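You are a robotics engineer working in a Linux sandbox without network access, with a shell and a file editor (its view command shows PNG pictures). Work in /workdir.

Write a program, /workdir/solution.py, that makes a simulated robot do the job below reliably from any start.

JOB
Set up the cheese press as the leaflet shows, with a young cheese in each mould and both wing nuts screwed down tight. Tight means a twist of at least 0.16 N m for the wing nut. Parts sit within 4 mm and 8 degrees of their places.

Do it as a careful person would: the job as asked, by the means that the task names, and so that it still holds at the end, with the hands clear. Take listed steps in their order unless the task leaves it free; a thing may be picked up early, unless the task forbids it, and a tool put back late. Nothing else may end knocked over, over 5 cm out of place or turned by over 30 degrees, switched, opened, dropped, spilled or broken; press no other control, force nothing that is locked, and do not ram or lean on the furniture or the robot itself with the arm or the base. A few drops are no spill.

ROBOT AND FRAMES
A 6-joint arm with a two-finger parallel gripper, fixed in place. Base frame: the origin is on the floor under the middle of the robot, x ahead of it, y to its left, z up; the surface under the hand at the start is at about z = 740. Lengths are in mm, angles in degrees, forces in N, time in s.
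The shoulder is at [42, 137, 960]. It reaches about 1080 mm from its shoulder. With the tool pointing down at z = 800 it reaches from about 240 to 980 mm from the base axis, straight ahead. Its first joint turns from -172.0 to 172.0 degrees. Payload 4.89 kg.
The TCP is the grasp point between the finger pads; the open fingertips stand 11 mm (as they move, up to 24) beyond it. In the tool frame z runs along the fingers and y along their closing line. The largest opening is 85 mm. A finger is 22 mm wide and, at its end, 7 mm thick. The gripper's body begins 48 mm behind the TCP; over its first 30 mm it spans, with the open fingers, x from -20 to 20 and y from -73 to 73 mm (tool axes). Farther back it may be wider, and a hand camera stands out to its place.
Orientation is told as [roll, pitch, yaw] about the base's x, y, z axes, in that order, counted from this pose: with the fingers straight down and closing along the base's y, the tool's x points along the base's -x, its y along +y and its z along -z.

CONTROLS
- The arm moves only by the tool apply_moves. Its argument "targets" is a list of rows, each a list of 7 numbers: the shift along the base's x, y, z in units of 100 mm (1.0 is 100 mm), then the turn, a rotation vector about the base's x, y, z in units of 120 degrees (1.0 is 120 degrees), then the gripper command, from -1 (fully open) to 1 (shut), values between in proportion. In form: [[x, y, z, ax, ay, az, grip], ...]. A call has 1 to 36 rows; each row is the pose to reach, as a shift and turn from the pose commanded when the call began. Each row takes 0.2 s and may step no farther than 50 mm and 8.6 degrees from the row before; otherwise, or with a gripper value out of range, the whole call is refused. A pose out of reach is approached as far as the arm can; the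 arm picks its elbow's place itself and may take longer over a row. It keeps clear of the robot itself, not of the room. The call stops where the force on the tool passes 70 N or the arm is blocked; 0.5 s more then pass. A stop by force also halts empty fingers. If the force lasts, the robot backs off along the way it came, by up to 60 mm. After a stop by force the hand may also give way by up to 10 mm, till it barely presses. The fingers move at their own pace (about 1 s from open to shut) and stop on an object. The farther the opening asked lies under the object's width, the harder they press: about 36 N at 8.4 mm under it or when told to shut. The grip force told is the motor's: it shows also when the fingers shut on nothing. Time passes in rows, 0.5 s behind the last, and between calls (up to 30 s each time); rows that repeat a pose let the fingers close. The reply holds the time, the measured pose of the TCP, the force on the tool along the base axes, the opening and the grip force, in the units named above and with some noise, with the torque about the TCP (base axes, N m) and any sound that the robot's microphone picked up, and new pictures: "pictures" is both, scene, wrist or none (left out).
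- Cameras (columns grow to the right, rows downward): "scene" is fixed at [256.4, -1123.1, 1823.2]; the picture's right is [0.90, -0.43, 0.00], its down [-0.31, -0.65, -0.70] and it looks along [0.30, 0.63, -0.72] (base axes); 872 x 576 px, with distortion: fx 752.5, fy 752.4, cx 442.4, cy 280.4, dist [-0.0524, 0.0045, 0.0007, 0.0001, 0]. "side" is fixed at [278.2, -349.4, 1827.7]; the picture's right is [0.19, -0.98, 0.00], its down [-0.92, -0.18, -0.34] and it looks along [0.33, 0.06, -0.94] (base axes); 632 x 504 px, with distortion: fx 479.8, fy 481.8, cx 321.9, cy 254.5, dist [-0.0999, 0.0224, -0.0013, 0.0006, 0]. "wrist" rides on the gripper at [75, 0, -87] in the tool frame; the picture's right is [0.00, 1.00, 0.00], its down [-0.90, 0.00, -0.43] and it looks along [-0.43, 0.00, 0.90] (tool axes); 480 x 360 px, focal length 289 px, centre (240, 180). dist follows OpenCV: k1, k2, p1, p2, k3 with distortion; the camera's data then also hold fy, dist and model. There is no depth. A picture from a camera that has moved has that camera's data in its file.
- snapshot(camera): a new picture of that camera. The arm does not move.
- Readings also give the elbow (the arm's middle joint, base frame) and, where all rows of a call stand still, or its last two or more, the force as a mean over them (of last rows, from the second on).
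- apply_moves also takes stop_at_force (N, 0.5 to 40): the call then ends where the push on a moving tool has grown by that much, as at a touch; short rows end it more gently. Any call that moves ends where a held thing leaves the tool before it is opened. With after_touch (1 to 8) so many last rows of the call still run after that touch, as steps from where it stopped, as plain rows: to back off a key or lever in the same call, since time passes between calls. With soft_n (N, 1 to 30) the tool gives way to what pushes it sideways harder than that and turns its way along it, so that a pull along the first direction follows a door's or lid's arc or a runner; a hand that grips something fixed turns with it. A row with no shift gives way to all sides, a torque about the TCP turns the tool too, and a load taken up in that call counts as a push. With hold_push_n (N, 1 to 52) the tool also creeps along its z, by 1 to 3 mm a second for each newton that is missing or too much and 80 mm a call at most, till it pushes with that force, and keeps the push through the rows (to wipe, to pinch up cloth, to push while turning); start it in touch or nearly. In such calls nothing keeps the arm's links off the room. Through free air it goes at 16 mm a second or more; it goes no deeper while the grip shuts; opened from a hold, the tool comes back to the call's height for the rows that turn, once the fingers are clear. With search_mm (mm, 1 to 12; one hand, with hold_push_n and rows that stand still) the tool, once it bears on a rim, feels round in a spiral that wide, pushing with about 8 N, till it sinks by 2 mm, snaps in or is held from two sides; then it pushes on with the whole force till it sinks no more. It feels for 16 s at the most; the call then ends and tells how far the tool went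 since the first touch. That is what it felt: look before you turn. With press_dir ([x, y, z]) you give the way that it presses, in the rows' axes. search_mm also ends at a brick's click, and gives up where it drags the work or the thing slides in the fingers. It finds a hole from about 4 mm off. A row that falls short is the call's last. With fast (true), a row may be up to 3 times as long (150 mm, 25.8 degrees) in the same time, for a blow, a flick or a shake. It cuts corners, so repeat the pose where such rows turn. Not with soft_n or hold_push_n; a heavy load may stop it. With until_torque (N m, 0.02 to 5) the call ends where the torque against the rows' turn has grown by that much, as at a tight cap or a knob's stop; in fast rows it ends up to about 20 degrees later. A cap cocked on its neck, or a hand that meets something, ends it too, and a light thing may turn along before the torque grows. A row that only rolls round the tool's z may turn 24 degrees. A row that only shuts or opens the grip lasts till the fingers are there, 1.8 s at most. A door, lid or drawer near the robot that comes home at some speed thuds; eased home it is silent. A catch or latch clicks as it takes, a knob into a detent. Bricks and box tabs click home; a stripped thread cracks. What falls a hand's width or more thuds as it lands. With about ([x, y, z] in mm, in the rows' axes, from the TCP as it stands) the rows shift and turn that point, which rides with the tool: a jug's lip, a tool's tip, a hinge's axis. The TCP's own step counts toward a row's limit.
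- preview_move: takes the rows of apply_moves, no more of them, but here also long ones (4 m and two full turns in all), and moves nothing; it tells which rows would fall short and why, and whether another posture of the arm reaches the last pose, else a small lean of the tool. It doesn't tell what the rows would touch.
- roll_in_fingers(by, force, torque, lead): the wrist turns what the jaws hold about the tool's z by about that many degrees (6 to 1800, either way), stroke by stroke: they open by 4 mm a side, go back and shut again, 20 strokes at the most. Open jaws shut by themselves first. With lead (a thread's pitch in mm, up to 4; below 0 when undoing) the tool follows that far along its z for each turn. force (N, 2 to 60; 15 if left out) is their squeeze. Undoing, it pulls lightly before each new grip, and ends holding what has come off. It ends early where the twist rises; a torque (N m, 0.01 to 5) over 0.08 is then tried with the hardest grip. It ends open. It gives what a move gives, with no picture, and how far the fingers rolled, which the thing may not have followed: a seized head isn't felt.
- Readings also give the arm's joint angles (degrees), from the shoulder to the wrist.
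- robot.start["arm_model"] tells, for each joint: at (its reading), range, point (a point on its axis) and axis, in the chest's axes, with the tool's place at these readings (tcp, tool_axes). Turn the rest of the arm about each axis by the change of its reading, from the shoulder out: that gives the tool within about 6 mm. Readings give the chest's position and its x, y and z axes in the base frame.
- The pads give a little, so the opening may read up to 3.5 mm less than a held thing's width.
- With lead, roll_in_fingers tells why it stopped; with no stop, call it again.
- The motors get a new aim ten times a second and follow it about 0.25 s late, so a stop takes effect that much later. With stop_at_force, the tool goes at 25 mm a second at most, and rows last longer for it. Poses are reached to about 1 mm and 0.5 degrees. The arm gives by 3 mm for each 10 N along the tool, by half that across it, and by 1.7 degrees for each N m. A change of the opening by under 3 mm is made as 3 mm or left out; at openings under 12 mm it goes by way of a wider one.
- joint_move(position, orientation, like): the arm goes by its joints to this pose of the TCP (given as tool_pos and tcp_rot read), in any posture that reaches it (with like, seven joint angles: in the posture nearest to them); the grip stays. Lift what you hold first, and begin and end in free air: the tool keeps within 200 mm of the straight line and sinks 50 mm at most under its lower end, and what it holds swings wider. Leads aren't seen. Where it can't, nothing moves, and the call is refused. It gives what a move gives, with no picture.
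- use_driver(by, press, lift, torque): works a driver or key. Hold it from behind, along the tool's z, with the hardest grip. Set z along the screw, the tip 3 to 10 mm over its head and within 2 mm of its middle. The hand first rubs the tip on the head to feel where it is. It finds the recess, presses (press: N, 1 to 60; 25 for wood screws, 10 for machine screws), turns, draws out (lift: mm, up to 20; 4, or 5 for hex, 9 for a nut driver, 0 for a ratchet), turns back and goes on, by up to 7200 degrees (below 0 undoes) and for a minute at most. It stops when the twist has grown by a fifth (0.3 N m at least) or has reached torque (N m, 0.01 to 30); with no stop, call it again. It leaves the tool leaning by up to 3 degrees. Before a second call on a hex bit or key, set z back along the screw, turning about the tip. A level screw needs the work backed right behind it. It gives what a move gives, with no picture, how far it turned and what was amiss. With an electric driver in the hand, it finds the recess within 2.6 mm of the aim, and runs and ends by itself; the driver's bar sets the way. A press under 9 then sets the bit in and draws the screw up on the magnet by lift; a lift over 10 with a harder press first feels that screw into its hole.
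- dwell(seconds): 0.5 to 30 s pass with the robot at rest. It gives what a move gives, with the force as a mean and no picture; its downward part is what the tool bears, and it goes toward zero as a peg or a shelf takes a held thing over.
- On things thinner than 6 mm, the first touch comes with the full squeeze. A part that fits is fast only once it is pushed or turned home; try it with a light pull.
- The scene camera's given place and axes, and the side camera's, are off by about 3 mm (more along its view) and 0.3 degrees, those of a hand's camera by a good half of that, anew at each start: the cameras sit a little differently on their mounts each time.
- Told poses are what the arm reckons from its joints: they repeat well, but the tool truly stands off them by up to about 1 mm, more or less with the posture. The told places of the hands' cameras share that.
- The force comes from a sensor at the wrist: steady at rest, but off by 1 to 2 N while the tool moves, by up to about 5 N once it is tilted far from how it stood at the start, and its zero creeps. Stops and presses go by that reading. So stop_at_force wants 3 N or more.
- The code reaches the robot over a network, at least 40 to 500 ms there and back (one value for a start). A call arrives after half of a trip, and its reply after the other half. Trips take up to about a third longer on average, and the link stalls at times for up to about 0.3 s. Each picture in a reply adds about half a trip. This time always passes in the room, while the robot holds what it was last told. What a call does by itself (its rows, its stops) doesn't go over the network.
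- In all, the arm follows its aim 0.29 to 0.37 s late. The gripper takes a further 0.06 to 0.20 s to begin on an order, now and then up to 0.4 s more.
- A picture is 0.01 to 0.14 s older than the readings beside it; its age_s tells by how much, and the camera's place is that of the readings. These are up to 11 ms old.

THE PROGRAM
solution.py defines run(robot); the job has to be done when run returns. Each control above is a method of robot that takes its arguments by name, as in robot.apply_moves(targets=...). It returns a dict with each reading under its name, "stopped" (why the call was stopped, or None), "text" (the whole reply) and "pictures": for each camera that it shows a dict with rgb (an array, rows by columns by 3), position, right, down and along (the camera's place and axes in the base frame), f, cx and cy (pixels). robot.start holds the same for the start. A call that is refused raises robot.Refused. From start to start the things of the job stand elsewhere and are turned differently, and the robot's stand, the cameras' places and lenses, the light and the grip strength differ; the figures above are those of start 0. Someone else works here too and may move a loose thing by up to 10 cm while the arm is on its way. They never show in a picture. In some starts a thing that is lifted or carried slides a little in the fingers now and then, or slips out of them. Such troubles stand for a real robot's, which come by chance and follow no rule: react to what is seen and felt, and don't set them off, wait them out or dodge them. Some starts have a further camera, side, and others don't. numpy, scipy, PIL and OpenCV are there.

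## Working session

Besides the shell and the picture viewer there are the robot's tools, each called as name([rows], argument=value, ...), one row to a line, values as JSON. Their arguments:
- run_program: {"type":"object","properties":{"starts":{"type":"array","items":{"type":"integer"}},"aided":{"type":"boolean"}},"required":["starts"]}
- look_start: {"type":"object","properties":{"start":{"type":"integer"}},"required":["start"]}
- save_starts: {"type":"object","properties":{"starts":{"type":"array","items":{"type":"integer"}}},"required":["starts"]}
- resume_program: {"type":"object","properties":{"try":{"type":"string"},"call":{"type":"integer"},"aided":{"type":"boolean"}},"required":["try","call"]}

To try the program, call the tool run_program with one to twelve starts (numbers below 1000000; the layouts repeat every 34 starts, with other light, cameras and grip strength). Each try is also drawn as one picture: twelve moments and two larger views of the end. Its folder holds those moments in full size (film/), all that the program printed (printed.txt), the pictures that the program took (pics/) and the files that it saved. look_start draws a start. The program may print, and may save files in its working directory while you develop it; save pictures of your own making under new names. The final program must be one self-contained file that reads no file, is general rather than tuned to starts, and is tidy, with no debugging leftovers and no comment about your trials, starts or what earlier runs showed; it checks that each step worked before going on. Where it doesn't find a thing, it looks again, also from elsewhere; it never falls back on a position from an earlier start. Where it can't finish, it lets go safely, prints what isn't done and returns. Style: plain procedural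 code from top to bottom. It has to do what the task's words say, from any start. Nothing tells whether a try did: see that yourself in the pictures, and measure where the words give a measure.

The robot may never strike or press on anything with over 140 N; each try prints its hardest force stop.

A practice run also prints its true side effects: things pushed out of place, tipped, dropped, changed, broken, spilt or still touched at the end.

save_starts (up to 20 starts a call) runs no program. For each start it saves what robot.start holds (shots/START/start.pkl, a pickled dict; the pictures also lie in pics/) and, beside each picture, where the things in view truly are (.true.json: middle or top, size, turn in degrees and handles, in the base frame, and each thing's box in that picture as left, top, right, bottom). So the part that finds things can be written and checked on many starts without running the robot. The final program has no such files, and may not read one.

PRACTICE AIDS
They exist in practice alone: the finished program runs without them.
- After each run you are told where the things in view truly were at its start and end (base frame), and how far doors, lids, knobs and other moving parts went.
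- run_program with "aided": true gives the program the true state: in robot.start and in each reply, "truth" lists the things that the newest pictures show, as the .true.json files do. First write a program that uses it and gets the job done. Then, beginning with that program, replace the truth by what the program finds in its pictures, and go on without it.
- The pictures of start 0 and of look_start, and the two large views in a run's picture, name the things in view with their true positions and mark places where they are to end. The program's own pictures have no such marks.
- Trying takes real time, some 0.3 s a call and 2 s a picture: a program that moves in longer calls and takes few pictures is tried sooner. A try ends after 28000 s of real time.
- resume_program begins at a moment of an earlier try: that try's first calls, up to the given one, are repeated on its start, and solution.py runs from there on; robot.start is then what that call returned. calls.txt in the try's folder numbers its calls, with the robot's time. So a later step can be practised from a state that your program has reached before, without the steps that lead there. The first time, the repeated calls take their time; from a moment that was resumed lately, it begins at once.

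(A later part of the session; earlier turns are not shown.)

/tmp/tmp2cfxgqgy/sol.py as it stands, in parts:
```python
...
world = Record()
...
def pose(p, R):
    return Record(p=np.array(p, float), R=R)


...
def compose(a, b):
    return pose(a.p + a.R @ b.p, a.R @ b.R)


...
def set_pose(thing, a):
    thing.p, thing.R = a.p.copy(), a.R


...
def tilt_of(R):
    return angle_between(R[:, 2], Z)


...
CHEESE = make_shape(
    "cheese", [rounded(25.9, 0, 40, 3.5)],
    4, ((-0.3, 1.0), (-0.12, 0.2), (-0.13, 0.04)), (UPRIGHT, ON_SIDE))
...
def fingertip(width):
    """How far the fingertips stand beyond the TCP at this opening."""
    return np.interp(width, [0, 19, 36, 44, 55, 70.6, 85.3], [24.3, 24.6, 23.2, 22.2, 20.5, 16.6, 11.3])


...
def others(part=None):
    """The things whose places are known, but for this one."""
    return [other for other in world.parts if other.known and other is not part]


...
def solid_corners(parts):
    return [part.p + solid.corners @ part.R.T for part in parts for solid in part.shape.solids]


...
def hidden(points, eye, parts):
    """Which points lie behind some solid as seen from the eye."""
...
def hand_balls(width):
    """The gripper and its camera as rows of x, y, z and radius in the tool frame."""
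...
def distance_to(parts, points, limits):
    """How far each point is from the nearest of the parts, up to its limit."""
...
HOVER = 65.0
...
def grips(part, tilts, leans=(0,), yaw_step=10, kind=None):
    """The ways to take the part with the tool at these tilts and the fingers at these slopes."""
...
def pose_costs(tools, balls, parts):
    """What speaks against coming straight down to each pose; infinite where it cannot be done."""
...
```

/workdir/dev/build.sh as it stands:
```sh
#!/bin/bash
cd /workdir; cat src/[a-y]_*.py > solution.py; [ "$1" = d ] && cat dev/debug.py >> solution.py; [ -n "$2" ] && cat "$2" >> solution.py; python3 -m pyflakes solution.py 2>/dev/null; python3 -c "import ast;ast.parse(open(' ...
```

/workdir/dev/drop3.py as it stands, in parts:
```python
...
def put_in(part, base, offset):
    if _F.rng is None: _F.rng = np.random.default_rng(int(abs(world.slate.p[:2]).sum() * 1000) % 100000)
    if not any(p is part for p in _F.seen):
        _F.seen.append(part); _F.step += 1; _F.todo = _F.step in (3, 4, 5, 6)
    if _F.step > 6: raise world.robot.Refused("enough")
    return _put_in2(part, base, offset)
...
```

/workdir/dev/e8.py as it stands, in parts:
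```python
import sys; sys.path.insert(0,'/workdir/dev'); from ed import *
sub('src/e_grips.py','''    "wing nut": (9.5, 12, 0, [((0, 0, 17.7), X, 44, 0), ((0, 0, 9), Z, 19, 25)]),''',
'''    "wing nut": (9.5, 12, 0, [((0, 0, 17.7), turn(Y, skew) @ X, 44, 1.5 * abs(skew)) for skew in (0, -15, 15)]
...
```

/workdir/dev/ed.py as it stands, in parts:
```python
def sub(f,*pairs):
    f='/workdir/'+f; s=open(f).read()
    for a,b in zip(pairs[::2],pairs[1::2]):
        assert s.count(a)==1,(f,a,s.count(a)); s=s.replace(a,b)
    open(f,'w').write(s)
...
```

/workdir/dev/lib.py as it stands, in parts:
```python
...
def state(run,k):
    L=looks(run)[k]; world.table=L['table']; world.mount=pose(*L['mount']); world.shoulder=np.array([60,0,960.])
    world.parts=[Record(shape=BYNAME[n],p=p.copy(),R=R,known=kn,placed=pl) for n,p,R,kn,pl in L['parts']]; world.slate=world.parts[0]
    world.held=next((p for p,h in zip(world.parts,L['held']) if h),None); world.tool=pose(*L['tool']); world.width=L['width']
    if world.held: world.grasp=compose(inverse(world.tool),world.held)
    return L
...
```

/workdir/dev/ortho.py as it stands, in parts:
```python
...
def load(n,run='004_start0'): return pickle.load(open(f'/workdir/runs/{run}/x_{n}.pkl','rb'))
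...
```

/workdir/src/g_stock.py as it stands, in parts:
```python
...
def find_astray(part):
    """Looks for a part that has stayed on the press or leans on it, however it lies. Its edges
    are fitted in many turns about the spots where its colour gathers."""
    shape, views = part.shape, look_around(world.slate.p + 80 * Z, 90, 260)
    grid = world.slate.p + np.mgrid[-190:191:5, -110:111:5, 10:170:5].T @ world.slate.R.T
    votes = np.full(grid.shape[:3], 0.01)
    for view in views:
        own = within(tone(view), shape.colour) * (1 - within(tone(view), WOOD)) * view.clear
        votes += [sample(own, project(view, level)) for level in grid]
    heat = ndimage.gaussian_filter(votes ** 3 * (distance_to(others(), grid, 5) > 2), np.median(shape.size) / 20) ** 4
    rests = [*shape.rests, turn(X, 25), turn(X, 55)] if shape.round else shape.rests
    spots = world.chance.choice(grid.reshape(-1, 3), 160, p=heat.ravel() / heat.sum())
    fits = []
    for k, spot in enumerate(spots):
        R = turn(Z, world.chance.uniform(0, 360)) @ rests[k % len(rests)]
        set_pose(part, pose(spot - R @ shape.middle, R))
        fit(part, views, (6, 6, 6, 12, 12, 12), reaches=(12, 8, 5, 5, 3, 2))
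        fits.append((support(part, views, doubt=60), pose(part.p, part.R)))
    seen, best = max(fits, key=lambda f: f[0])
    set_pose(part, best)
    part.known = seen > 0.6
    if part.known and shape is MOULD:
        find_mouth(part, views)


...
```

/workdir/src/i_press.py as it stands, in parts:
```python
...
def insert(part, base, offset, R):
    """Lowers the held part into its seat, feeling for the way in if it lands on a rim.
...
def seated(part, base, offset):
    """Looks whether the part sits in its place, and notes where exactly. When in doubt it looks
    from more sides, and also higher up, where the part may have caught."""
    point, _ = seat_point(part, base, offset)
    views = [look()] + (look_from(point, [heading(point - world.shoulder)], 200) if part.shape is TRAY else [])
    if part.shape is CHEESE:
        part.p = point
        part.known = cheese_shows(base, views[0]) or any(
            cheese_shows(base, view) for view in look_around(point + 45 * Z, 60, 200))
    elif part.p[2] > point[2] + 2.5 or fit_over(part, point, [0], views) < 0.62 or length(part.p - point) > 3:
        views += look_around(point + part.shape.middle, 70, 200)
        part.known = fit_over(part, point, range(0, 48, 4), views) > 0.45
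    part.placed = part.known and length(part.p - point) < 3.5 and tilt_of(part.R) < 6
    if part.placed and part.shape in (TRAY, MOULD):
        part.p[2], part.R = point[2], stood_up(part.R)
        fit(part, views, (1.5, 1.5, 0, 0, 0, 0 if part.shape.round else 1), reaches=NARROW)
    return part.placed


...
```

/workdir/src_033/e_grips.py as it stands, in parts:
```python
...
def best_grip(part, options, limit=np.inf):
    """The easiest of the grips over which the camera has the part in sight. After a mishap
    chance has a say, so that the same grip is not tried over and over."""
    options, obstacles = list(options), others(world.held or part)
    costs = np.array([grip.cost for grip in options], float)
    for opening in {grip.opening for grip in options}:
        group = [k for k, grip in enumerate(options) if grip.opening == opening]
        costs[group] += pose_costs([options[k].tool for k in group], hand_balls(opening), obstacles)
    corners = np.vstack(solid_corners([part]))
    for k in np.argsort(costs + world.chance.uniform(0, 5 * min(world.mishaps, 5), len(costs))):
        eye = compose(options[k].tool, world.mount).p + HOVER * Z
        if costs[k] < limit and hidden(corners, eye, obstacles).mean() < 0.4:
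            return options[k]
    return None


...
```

View /workdir/dev/v.png

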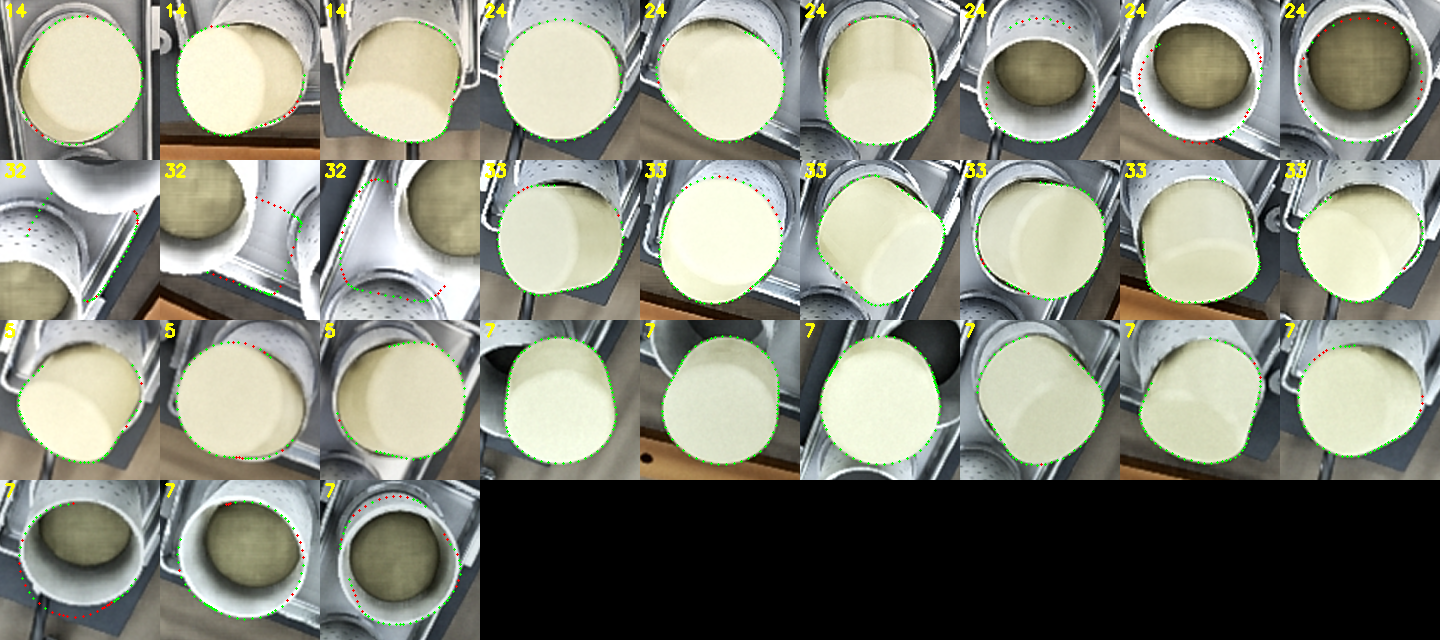

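```bash
cd /workdir; python3 - <<'EOF'
import sys,re; sys.path.insert(0,'/workdir/dev')
from ed import *
sub('src/g_stock.py','''    fits = []
    for k, spot''','''    fits = [(0, pose(part.p, part.R))]
    for k, spot''','''    set_pose(part, best)
    part.known = seen > 0.6
''','''    part.known = seen > 0.58
    set_pose(part, best if part.known else fits[0][1])
''')
sub('src/i_press.py','''        part.p = point
        part.known = cheese''','''        set_pose(part, pose(point, base.R))
        part.known = cheese''')
EOF
cd dev; cat > t41.py <<'EOF'
from lib import *
world.chance=np.random.default_rng(0); world.mishaps=0
for run,k in (('035_start14',68),('035_start24',68),('035_start33',68),('035_start33',107),('035_start5',68),('035_start7',102)):
    state(run,k); p=[p for p in world.parts if p.shape is CHEESE and p.known and not p.placed and p.p[2]>790][0]
    st=pickle.load(open(f'/workdir/shots/{int(run[9:])%34}/start.pkl','rb')); world.shoulder=np.add(st["chest position"], st["arm_model"]["point"][0]); world.wall=1100; world.aim=world.tool
    print(run,round(tilt_of(p.R)),end=' ')
    for f in (plain_grip,righting_grip,fetching_grip,awkward_grip):
        g=f(p); print(f.__name__[:4],g and (g.tilt,round(g.cost),round(g.tool.p[2]-fingertip(51)-740)),end=' ')
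    G=list(grips(p,(-30,-15,0,15,30))); c=pose_costs([g.tool for g in G],hand_balls(65),others(p)); C=np.vstack(solid_corners([p]))
    print([(g.tilt,int(g.point[2]),round(a),round(hidden(C,compose(g.tool,world.mount).p+HOVER*Z,others(p)).mean(),2).item()) for g,a in zip(G,c) if np.isfinite(a)][:9])
EOF
OMP_NUM_THREADS=1 python3 t41.py; W=170 ./lg.sh 035_start7 "astray" 26 2 | grep -v "^  fit"; W=170 ./lg.sh 035_start24 "astray" 40 1 | grep -v "^  fit" | grep -v LOOK
```

```text
035_start14 30 plai None righ None fetc None awkw None [(-15, 26, 23, 0.43), (0, 26, 24, 0.43), (15, 26, 27, 0.43), (30, 26, 31, 0.43), (-30, 26, 28, 0.43), (-15, 26, 24, 0.43), (0, 26, 22, 0.43), (15, 26, 22, 0.43), (-15, 32, 16, 0.43)]
035_start24 32 plai None righ (0, 6, 107) fetc (0, 6, 107) awkw (0, 0, 106) [(-30, 26, 30, 0.38), (-15, 26, 24, 0.38), (0, 26, 23, 0.38), (15, 26, 25, 0.38), (-15, 26, 47, 0.38), (0, 26, 23, 0.38), (15, 26, 24, 0.38), (30, 26, 31, 0.38), (-30, 32, 17, 0.38)]
035_start33 45 plai None righ (0, 6, 108) fetc (4, 2, 103) awkw (8, 3, 107) [(-30, 26, 23, 0.29), (-15, 26, 22, 0.29), (0, 26, 27, 0.29), (0, 26, 22, 0.29), (15, 26, 18, 0.29), (30, 26, 19, 0.29), (-30, 32, 17, 0.29), (-15, 32, 17, 0.29), (0, 32, 20, 0.29)]
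035_start33 29 plai None righ None fetc None awkw None [(0, 26, 24, 0.45), (15, 26, 26, 0.45), (30, 26, 32, 0.45), (-30, 26, 38, 0.45), (-15, 26, 33, 0.45), (0, 26, 30, 0.45), (0, 32, 40, 0.45), (15, 32, 15, 0.45), (30, 32, 17, 0.45)]
035_start5 28 plai None righ None fetc None awkw None [(-15, 26, 61, 0.46), (0, 26, 25, 0.46), (15, 26, 28, 0.46), (30, 26, 32, 0.46), (-30, 26, 27, 0.46), (-15, 26, 23, 0.46), (0, 26, 20, 0.46), (15, 26, 57, 0.46), (-15, 32, 48, 0.46)]
035_start7 32 plai None righ (0, 6, 108) fetc (0, 6, 108) awkw (0, 0, 107) [(-30, 26, 25, 0.39), (-15, 26, 21, 0.39), (0, 26, 20, 0.39), (0, 26, 23, 0.39), (15, 26, 24, 0.39), (30, 26, 29, 0.39), (-30, 32, 15, 0.39), (-15, 32, 14, 0.39), (0, 32, 13, 0.39)]
  astray cheese True at [45.0,-3.0,106.0] tilt 32 err [-0.3,0.1,0.7] tilt 32.1/32
    269 t588.7 n14 [686.5,262.6,940.5] [0.2,0.1,23.0] F [-0.2,-0.7,-0.1] T 0 w 85.1 0.1 
    270 LOOK 102
take cheese tilt0 c6 cpu 124
    271 t590.6 n2 [686.5,262.5,940.6] [0.2,0.1,23.0] F [-0.5,-0.8,0.1] T 0 w 65.1 0 
    272 t593.3 n9 [690.8,256.9,933.6] [0.1,0.1,-23.2] F [-0.9,0.1,0.3] T 0.01 w 65.1 0.1 
    273 LOOK 103
    274 t595.1 n3 [690.8,257.3,913.7] [0.1,0.1,-27.1] F [-0.5,-0.1,0] T 0.02 w 65.1 0.1 
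    275 t598.5 n13 stop_=5 [690.5,257.2,868.9] [0.1,0.1,-27.1] F [-0.3,-0.6,0.3] T 0 w 65.1 0.1 
  lower short 0
    276 LOOK 104
    277 t600.4 n2 [691.2,256.2,868.9] [0.1,0.1,-27.1] F [-0.8,-0.4,0.3] T 0 w 50.3 0 
    278 t601.9 n2 [691.2,256.2,868.9] [0.1,0.1,-27.1] F [-0.8,-0.6,0.5] T 0 w 55.1 0.1 
    279 t603.3 n2 [690.7,256.7,868.9] [0.1,0.1,-27.1] F [-0.6,-0.4,0.8] T 0 w 49.2 0.1 
    280 t604.7 n2 [690.7,256.7,868.9] [0.1,0.1,-27.1] F [-0.6,-0.1,0.7] T 0 w 54.4 0.1 
    281 t606.3 n2 [690.7,256.7,868.9] [0.1,0.1,-27.1] F [-0.8,-0.3,0.9] T 01 w 48.5 0.2 
    282 t607.7 n2 [690.7,256.7,868.9] [0.1,0.1,-27.1] F [-0.7,-0.2,1.1] T 0 w 53.3 0.1 
    283 t609.1 n2 [690.7,256.7,868.9] [0.1,0.1,-27.1] F [-0.7,-0.2,1.0] T 0 w 47.4 0 
    284 t610.5 n2 [690.7,256.7,868.9] [0.1,0.1,-27.1] F [-0.7,-0.3,0.8] T 0 w 52.5 0 
    285 t612.0 n2 [690.7,256.7,868.9] [0.1,0.1,-27.1] F [-0.7,-0.4,0.7] T 0 w 46.2 0 
    286 t613.6 n2 [690.7,256.7,868.9] [0.1,0.1,-27.1] F [-0.6,0,0.9] T 01 w 51.1 0.1 
  astray cheese True at [-43.0,1.0,106.0] tilt 32 err [-0.2,-0.9,0.2] tilt 32.1/30
    183 t434.4 n15 [690.0,230.8,935.3] [0.1,0.1,20.1] F [-0.4,0,1.5] T 0 w 85.3 0 
take cheese tilt0 c6 cpu 74
    185 t436.8 n2 [690.0,230.8,935.4] [0.1,0.1,20.2] F [-0.6,0.1,1.4] T 0.01 w 65.3 0 
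    186 t440.7 n15 [681.2,237.0,933.5] [0.2,0,110.5] F [-0.6,0.4,0.5] T 0 w 65.3 0.1 
    188 t442.9 n3 [680.7,237.2,913.0] [-0.3,-0.2,110.9] F [-0.3,0.4,0.8] T 0.01 w 65.3 0.1 
    189 t446.5 n13 stop_=5 [680.7,237.3,868.9] [-0.3,-0.2,110.9] F [-0.1,0.2,0.3] T 0.01 w 65.3 0 
  lower short 0.5
    191 t448.8 n2 [680.6,237.3,868.9] [-0.3,-0.2,110.9] F [-0.1,-0.2,0.5] T 0 w 50.4 0.1 
    192 t450.4 n2 [680.6,237.3,868.9] [-0.3,-0.2,110.9] F [-0.2,0.1,0.4] T 0 w 55.1 0.1 
    193 t452.6 n2 [680.7,237.3,868.4] [-0.3,-0.2,110.9] F [-0.1,-0.5,0.5] T 0 w 49.9 5.1 
    195 t454.7 n3 [680.4,237.4,898.8] [0,0,110.9] F [0,0.3,-0.1] T 01 w 49.9 5.1 
put_down  cpu 74
    196 t459.3 n17 [512.2,316.7,807.2] [-2.3,-32.2,113.7] F [-0.4,-0.4,-0.2] T 05 w 49.9 5.2 
  check_grasp support 0.57/0.63 grasp [16.8,1.1,40.1] err [-0.2,-1.6,1.3] tilt 0.1/5
    198 t461.4 n3 [511.7,316.9,796.9] [-2.3,-32.2,113.7] F [0.1,-0.8,-0.3] T 02 w 49.9 4.6 
    199 t464.1 n9 stop_=4 [512.8,317.7,783.8] [-2.3,-32.3,113.7] F [0.3,-0.6,0.6] T 04 w 49.9 4.9 stopped in row 9
  lower short 3.0
    200 t465.9 n2 [512.8,317.8,783.8] [-2.3,-32.2,113.7] F [-0.1,-0.5,0.6] T 04 w 65.5 0 
    201 t467.9 n5 [512.1,317.3,848.8] [-2.3,-32.2,113.7] F [0,-0.8,0.1] T 06 w 65.5 0.1 
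take cheese tilt0 c0 cpu 75
    203 t471.5 n10 [509.6,325.6,843.3] [-0.3,0.3,156.1] F [-0.3,0.2,0.6] T 0.01 w 65.5 0 
```

```bash
cd /workdir; python3 - <<'EOF'
import sys,re; sys.path.insert(0,'/workdir/dev')
from ed import *
sub('src/e_grips.py','''    corners = np.vstack(solid_corners([part]))
    for k in np.argsort(costs + world''','''    corners = np.vstack(solid_corners([part]))
    corners = corners[(distance_to(obstacles, corners, 1) > 0) | (corners[:, 2] == corners[:, 2].max())]
    for k in np.argsort(costs + world''')
EOF
dev/build.sh d dev/drop3.py; cd dev; OMP_NUM_THREADS=1 python3 t41.py | cut -c1-100
```

```text
1753 solution.py
035_start14 30 plai None righ (0, 6, 108) fetc (0, 6, 108) awkw (0, 0, 106) [(-15, 26, 23, 0.43), (0
035_start24 32 plai None righ (0, 6, 107) fetc (0, 6, 107) awkw (0, 0, 106) [(-30, 26, 30, 0.38), (-
035_start33 45 plai None righ (0, 6, 108) fetc (4, 2, 103) awkw (8, 3, 107) [(-30, 26, 23, 0.29), (-
035_start33 29 plai None righ (0, 0, 101) fetc (8, 9, 106) awkw (4, 2, 105) [(0, 26, 24, 0.45), (15,
035_start5 28 plai None righ (0, 6, 107) fetc (0, 6, 107) awkw (0, 0, 106) [(-15, 26, 61, 0.46), (0,
035_start7 32 plai None righ (0, 6, 108) fetc (0, 6, 108) awkw (0, 0, 107) [(-30, 26, 25, 0.39), (-1
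```

run_program(starts=[5,7,14,24,32,33], aided=true)

```text
start 5: the program ran to its end; ended at 993 s after 456 calls; force stops 0; side effects: none; picture: runs/036_start5/film.png
truly, at the start (base frame, mm): cheese press slate middle [673.0, 250.0, 834.0], turned -90.0 degrees; whey tray middle [434.0, 336.0, 750.0], turned -2.0 degrees; cheese mould middle [764.0, 482.0, 775.0], turned -70.0 degrees; young cheese middle [492.0, 636.0, 760.0], turned 34.0 degrees; beech follower middle [426.0, 460.0, 768.0], turned 81.0 degrees; press spring middle [561.0, 256.0, 756.0], turned 145.0 degrees; cheese mould middle [461.0, 136.0, 775.0], turned -32.0 degrees; young cheese middle [629.0, 21.0, 760.0], turned 60.0 degrees; beech follower middle [509.0, -116.0, 768.0], turned 159.0 degrees; press spring middle [630.0, -114.0, 756.0], turned -112.0 degrees; oak press bar middle [850.0, 418.0, 748.0], turned -90.0 degrees; wing nut middle [661.0, 584.0, 749.0], turned 25.0 degrees; wing nut middle [720.0, -65.0, 749.0], turned 69.0 degrees
truly, at the end (base frame, mm): cheese press slate middle [673.0, 250.0, 834.0], turned -90.0 degrees; whey tray middle [674.0, 250.0, 776.0], turned -90.0 degrees; cheese mould middle [674.0, 294.0, 805.0], turned -92.0 degrees; young cheese middle [675.0, 294.0, 794.0], turned 16.0 degrees; beech follower middle [675.0, 295.0, 842.0], turned 54.0 degrees; press spring middle [561.0, 256.0, 756.0], turned 145.0 degrees; cheese mould middle [674.0, 205.0, 805.0], turned 5.0 degrees; young cheese middle [675.0, 206.0, 794.0], turned 89.0 degrees; beech follower middle [673.0, 205.0, 842.0], turned -150.0 degrees; press spring middle [630.0, -114.0, 756.0], turned -112.0 degrees; oak press bar middle [850.0, 418.0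, 748.0], turned -90.0 degrees; wing nut middle [575.0, 498.0, 751.0], turned 54.0 degrees; wing nut middle [494.0, 19.0, 751.0], turned 147.0 degrees
T: the wing nut is not where it was.
T: the tray has left the fingers.
DROP cheese [-8.0, -7.0] call 156 [([386.0, 180.0, 20.0], 0), ([-44.0, -2.0, 54.0], 0)]
T: the cheese has left the fingers.
DROP cheese [13.0, -8.0] call 224 [([44.0, -3.0, 54.0], 0), ([-44.0, -2.0, 54.0], 0)]
T: the cheese has left the fingers.
DROP follower [-9.0, 5.0] call 292 [([210.0, 246.0, 28.0], 0), ([-51.0, -12.0, 111.0], 44)]
T: the follower has left the fingers.
DROP follower [-6.0, 2.0] call 396 [([45.0, -2.0, 102.0], 0), ([-45.0, -0.0, 102.0], 0)]
T: the follower has left the fingers.
Gave up: enough. Not done: lay the bar on the followers; slip a spring over a rod; start a wing nut on a rod; screw a wing nut down tight.
sim 992.0 cpu 177

start 7: the program ran to its end; ended at 956 s after 472 calls; force stops 0; side effects: none; picture: runs/036_start7/film.png
truly, at the start (base frame, mm): cheese press slate middle [679.0, 216.0, 834.0], turned -94.0 degrees; whey tray middle [453.0, 169.0, 750.0], turned 29.0 degrees; cheese mould middle [640.0, 437.0, 775.0], turned -2.0 degrees; young cheese middle [740.0, 518.0, 760.0], turned -31.0 degrees; beech follower middle [505.0, 432.0, 768.0], turned -163.0 degrees; press spring middle [605.0, 589.0, 756.0], turned -94.0 degrees; cheese mould middle [538.0, 11.0, 775.0], turned 92.0 degrees; young cheese middle [656.0, -108.0, 760.0], turned -121.0 degrees; beech follower middle [754.0, -203.0, 768.0], turned -71.0 degrees; press spring middle [687.0, 27.0, 756.0], turned -93.0 degrees; oak press bar middle [810.0, 261.0, 748.0], turned -87.0 degrees; wing nut middle [738.0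, 402.0, 749.0], turned -90.0 degrees; wing nut middle [617.0, -1.0, 749.0], turned -137.0 degrees
truly, at the end (base frame, mm): cheese press slate middle [679.0, 216.0, 834.0], turned -94.0 degrees; whey tray middle [680.0, 216.0, 776.0], turned 86.0 degrees; cheese mould middle [682.0, 261.0, 805.0], turned -32.0 degrees; young cheese middle [681.0, 261.0, 794.0], turned -11.0 degrees; beech follower middle [681.0, 261.0, 842.0], turned -165.0 degrees; press spring middle [605.0, 589.0, 756.0], turned -94.0 degrees; cheese mould middle [677.0, 170.0, 805.0], turned 132.0 degrees; young cheese middle [677.0, 169.0, 794.0], turned -54.0 degrees; beech follower middle [677.0, 170.0, 842.0], turned 4.0 degrees; press spring middle [687.0, 27.0, 756.0], turned -93.0 degrees; oak press bar middle [810.0, 261.0, 748.0], turned -87.0 degrees; wing nut middle [554.0, 330.0, 751.0], turned 177.0 degrees; wing nut middle [761.0, -50.0, 751.0], turned -36.0 degrees
DROP cheese [-8.0, -12.0] call 130 [([306.0, -40.0, 21.0], 0), ([-47.0, -2.0, 54.0], 0)]
T: the cheese has left the fingers.
DROP cheese [7.0, 2.0] call 202 [([45.0, 1.0, 107.0], 37), ([-47.0, -2.0, 54.0], 0)]
T: the cheese has left the fingers.
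DROP follower [-2.0, 8.0] call 308 [([204.0, 188.0, 28.0], 0), ([-58.0, -7.0, 108.0], 66)]
T: the follower has left the fingers.
DROP follower [-5.0, 15.0] call 412 [([45.0, 1.0, 102.0], 0), ([-46.0, -2.0, 102.0], 0)]
T: the follower has left the fingers.
Gave up: enough. Not done: lay the bar on the followers; slip a spring over a rod; start a wing nut on a rod; screw a wing nut down tight.
sim 955.4 cpu 164

start 14: the program ran to its end; ended at 1112 s after 536 calls; force stops 0; side effects: none; picture: runs/036_start14/film.png
truly, at the start (base frame, mm): cheese press slate middle [684.0, -6.0, 834.0], turned -86.0 degrees; whey tray middle [471.0, -71.0, 750.0], turned 4.0 degrees; cheese mould middle [516.0, 233.0, 775.0], turned 56.0 degrees; young cheese middle [686.0, 362.0, 760.0], turned 71.0 degrees; beech follower middle [539.0, 113.0, 768.0], turned 88.0 degrees; press spring middle [910.0, 136.0, 756.0], turned 160.0 degrees; cheese mould middle [552.0, -217.0, 775.0], turned -30.0 degrees; young cheese middle [666.0, -467.0, 760.0], turned -93.0 degrees; beech follower middle [608.0, -339.0, 768.0], turned 63.0 degrees; press spring middle [480.0, -344.0, 756.0], turned -173.0 degrees; oak press bar middle [799.0, -48.0, 748.0], turned -92.0 degrees; wing nut middle [435.0, 51.0, 749.0], turned 100.0 degrees; wing nut middle [918.0, -28.0, 749.0], turned 175.0 degrees
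truly, at the end (base frame, mm): cheese press slate middle [684.0, -6.0, 834.0], turned -86.0 degrees; whey tray middle [683.0, -6.0, 776.0], turned 94.0 degrees; cheese mould middle [681.0, 39.0, 805.0], turned 18.0 degrees; young cheese middle [682.0, 39.0, 794.0], turned -11.0 degrees; beech follower middle [681.0, 38.0, 842.0], turned 81.0 degrees; press spring middle [910.0, 136.0, 756.0], turned 160.0 degrees; cheese mould middle [687.0, -50.0, 805.0], turned 41.0 degrees; young cheese middle [689.0, -50.0, 794.0], turned -55.0 degrees; beech follower middle [687.0, -51.0, 842.0], turned 78.0 degrees; press spring middle [480.0, -344.0, 756.0], turned -173.0 degrees; oak press bar middle [799.0, -48.0, 748.0], turned -92.0 degrees; wing nut middle [659.0, 245.0, 751.0], turned -126.0 degrees; wing nut middle [708.0, -256.0, 751.0], turned 176.0 degrees
DROP cheese [15.0, -8.0] call 128 [([366.0, -26.0, 20.0], 0), ([-45.0, -2.0, 54.0], 0)]
T: the cheese has left the fingers.
DROP cheese [-10.0, 9.0] call 196 [([43.0, -2.0, 104.0], 26), ([-45.0, -2.0, 54.0], 0)]
T: the cheese has left the fingers.
T: the cheese was not gripped.
DROP follower [-7.0, -2.0] call 334 [([127.0, 137.0, 28.0], 0), ([-43.0, -12.0, 111.0], 42)]
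T: the follower has left the fingers.
DROP follower [15.0, -4.0] call 439 [([49.0, 17.0, 110.0], 54), ([-46.0, -0.0, 102.0], 0)]
T: the follower has left the fingers.
Gave up: enough. Not done: lay the bar on the followers; slip a spring over a rod; start a wing nut on a rod; screw a wing nut down tight.
sim 1111.4 cpu 240

start 24: the program ran to its end; ended at 1126 s after 498 calls; force stops 0; side effects: none; picture: runs/036_start24/film.png
truly, at the start (base frame, mm): cheese press slate middle [685.0, 274.0, 834.0], turned 88.0 degrees; whey tray middle [421.0, -152.0, 750.0], turned -10.0 degrees; cheese mould middle [563.0, 351.0, 775.0], turned -105.0 degrees; young cheese middle [523.0, 177.0, 760.0], turned -175.0 degrees; beech follower middle [639.0, 500.0, 768.0], turned -85.0 degrees; press spring middle [721.0, 512.0, 756.0], turned 107.0 degrees; cheese mould middle [584.0, -206.0, 775.0], turned 130.0 degrees; young cheese middle [418.0, 97.0, 760.0], turned 86.0 degrees; beech follower middle [473.0, 18.0, 768.0], turned -147.0 degrees; press spring middle [773.0, -92.0, 756.0], turned -175.0 degrees; oak press bar middle [879.0, 397.0, 748.0], turned 64.0 degrees; wing nut middle [574.0, 597.0, 749.0], turned 36.0 degrees; wing nut middle [667.0, 33.0, 749.0], turned -135.0 degrees
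truly, at the end (base frame, mm): cheese press slate middle [685.0, 274.0, 834.0], turned 88.0 degrees; whey tray middle [686.0, 273.0, 776.0], turned 87.0 degrees; cheese mould middle [688.0, 317.0, 805.0], turned -116.0 degrees; young cheese middle [688.0, 317.0, 794.0], turned -167.0 degrees; beech follower middle [689.0, 318.0, 842.0], turned -117.0 degrees; press spring middle [721.0, 512.0, 756.0], turned 107.0 degrees; cheese mould middle [683.0, 229.0, 805.0], turned -168.0 degrees; young cheese middle [682.0, 230.0, 794.0], turned 144.0 degrees; beech follower middle [684.0, 228.0, 842.0], turned -112.0 degrees; press spring middle [773.0, -92.0, 756.0], turned -175.0 degrees; oak press bar middle [879.0, 397.0, 748.0], turned 64.0 degrees; wing nut middle [608.0, -67.0, 751.0], turned 5.0 degrees; wing nut middle [685.0, 23.0, 751.0], turned -179.0 degrees
DROP cheese [12.0, 7.0] call 129 [([-104.0, 158.0, 21.0], 0), ([-47.0, 1.0, 107.0], 37)]
T: the cheese has left the fingers.
DROP cheese [-14.0, 17.0] call 228 [([60.0, 14.0, 121.0], 0), ([-44.0, 1.0, 55.0], 0)]
T: the cheese has left the fingers.
DROP follower [-17.0, -11.0] call 311 [([224.0, 56.0, 29.0], 0), ([-57.0, 16.0, 129.0], 0)]
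T: the follower has left the fingers.
DROP follower [6.0, -9.0] call 400 [([56.0, 8.0, 110.0], 63), ([-46.0, -1.0, 103.0], 0)]
T: the follower has left the fingers.
Gave up: enough. Not done: lay the bar on the followers; slip a spring over a rod; start a wing nut on a rod; screw a wing nut down tight.
sim 1125.7 cpu 202

start 32: the program ran to its end; ended at 1209 s after 516 calls; force stops 0; side effects: none; picture: runs/036_start32/film.png
truly, at the start (base frame, mm): cheese press slate middle [629.0, 310.0, 834.0], turned -86.0 degrees; whey tray middle [401.0, 273.0, 750.0], turned 177.0 degrees; cheese mould middle [691.0, 529.0, 775.0], turned 80.0 degrees; young cheese middle [429.0, 552.0, 760.0], turned 97.0 degrees; beech follower middle [581.0, 726.0, 768.0], turned 84.0 degrees; press spring middle [523.0, 628.0, 756.0], turned -43.0 degrees; cheese mould middle [639.0, 104.0, 775.0], turned 61.0 degrees; young cheese middle [499.0, 142.0, 760.0], turned -106.0 degrees; beech follower middle [837.0, 285.0, 768.0], turned -133.0 degrees; press spring middle [681.0, -18.0, 756.0], turned -82.0 degrees; oak press bar middle [738.0, 300.0, 748.0], turned -90.0 degrees; wing nut middle [506.0, 370.0, 749.0], turned -125.0 degrees; wing nut middle [879.0, 380.0, 749.0], turned -177.0 degrees
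truly, at the end (base frame, mm): cheese press slate middle [629.0, 310.0, 834.0], turned -86.0 degrees; whey tray middle [630.0, 310.0, 776.0], turned 94.0 degrees; cheese mould middle [627.0, 355.0, 805.0], turned 71.0 degrees; young cheese middle [626.0, 355.0, 794.0], turned 73.0 degrees; beech follower middle [628.0, 356.0, 842.0], turned 46.0 degrees; press spring middle [523.0, 628.0, 756.0], turned -43.0 degrees; cheese mould middle [633.0, 266.0, 805.0], turned 83.0 degrees; young cheese middle [633.0, 267.0, 794.0], turned -156.0 degrees; beech follower middle [633.0, 265.0, 842.0], turned -150.0 degrees; press spring middle [681.0, -18.0, 756.0], turned -82.0 degrees; oak press bar middle [738.0, 300.0, 748.0], turned -90.0 degrees; wing nut middle [454.0, 411.0, 751.0], turned -18.0 degrees; wing nut middle [547.0, 543.0, 751.0], turned 45.0 degrees
DROP cheese [-4.0, 3.0] call 145 [([254.0, 184.0, 20.0], 0), ([-45.0, -1.0, 106.0], 36)]
T: the cheese has left the fingers.
DROP cheese [19.0, -9.0] call 244 [([39.0, -25.0, 120.0], 0), ([-43.0, -1.0, 54.0], 0)]
T: the cheese has left the fingers.
T: the follower has left the fingers.
DROP follower [20.0, 2.0] call 345 [([418.0, 21.0, 28.0], 0), ([-44.0, -26.0, 128.0], 0)]
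T: the follower has left the fingers.
DROP follower [12.0, 8.0] call 434 [([52.0, -14.0, 128.0], 0), ([-45.0, -1.0, 102.0], 0)]
T: the follower has left the fingers.
Gave up: enough. Not done: lay the bar on the followers; slip a spring over a rod; start a wing nut on a rod; screw a wing nut down tight.
sim 1208.1 cpu 214

start 33: the program ran to its end; ended at 1358 s after 634 calls; force stops 0; side effects: none; picture: runs/036_start33/film.png
truly, at the start (base frame, mm): cheese press slate middle [723.0, 250.0, 834.0], turned -90.0 degrees; whey tray middle [518.0, 369.0, 750.0], turned -175.0 degrees; cheese mould middle [714.0, 634.0, 775.0], turned 72.0 degrees; young cheese middle [527.0, 497.0, 760.0], turned 172.0 degrees; beech follower middle [671.0, 472.0, 768.0], turned -149.0 degrees; press spring middle [748.0, 457.0, 756.0], turned 2.0 degrees; cheese mould middle [517.0, -69.0, 775.0], turned 8.0 degrees; young cheese middle [615.0, 61.0, 760.0], turned -69.0 degrees; beech follower middle [531.0, 229.0, 768.0], turned -63.0 degrees; press spring middle [608.0, 256.0, 756.0], turned 127.0 degrees; oak press bar middle [830.0, 271.0, 748.0], turned -86.0 degrees; wing nut middle [853.0, 461.0, 749.0], turned -141.0 degrees; wing nut middle [683.0, -54.0, 749.0], turned 31.0 degrees
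truly, at the end (base frame, mm): cheese press slate middle [723.0, 250.0, 834.0], turned -90.0 degrees; whey tray middle [723.0, 250.0, 776.0], turned 90.0 degrees; cheese mould middle [723.0, 296.0, 805.0], turned 27.0 degrees; young cheese middle [725.0, 296.0, 794.0], turned 110.0 degrees; beech follower middle [722.0, 296.0, 842.0], turned -176.0 degrees; press spring middle [748.0, 457.0, 756.0], turned 2.0 degrees; cheese mould middle [722.0, 204.0, 805.0], turned 77.0 degrees; beech follower middle [722.0, 204.0, 842.0], turned -48.0 degrees; press spring middle [608.0, 256.0, 756.0], turned 127.0 degrees; oak press bar middle [830.0, 271.0, 748.0], turned -86.0 degrees; wing nut middle [543.0, 119.0, 751.0], turned 142.0 degrees; wing nut middle [648.0, -25.0, 751.0], turned -71.0 degrees
DROP cheese [2.0, 18.0] call 127 [([248.0, 195.0, 21.0], 0), ([-46.0, 1.0, 109.0], 48)]
T: the cheese has left the fingers.
DROP cheese [3.0, -5.0] call 226 [([47.0, -2.0, 55.0], 0), ([-46.0, 1.0, 55.0], 0)]
T: the cheese has left the fingers.
DROP follower [8.0, 2.0] call 294 [([223.0, 51.0, 29.0], 0), ([-45.0, 1.0, 103.0], 0)]
T: the follower has left the fingers.
DROP follower [-11.0, -5.0] call 362 [([47.0, -12.0, 112.0], 44), ([-45.0, 1.0, 103.0], 0)]
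T: the follower has left the fingers.
T: the follower is not where it was.
T: the follower was not gripped.
T: the follower is not where it was.
Gave up: enough. Not done: lay the bar on the followers; slip a spring over a rod; start a wing nut on a rod; screw a wing nut down tight.
sim 1357.1 cpu 224
```

```bash
cd /workdir; rm -rf src_036; cp -r src src_036; sed -e 's/_F.todo = _F.step in (3, 4, 5, 6)/_F.todo = _F.step in _F.steps/' -e 's/if _F.step > 6: raise/if _F.step > max(_F.steps): raise/' -e 's/    if _F.rng is None: _F.rng = \(.*\)$/    if _F.rng is None: _F.rng = \1; _F.steps = (0, 1, 2) if world.slate.p[1] > 240 else (7, 8, 9, 10, 11)/' dev/drop3.py | sed '/^def gauge_rods/,$d' > dev/drop4.py; grep -n "_F.steps" dev/drop4.py | cut -c1-190; dev/build.sh d dev/drop4.py
```

```text
9:    if _F.rng is None: _F.rng = np.random.default_rng(int(abs(world.slate.p[:2]).sum() * 1000) % 100000); _F.steps = (0, 1, 2) if world.slate.p[1] > 240 else (7, 8, 9, 10, 11)
11:        _F.seen.append(part); _F.step += 1; _F.todo = _F.step in _F.steps
12:    if _F.step > max(_F.steps): raise world.robot.Refused("enough")
1751 solution.py
```

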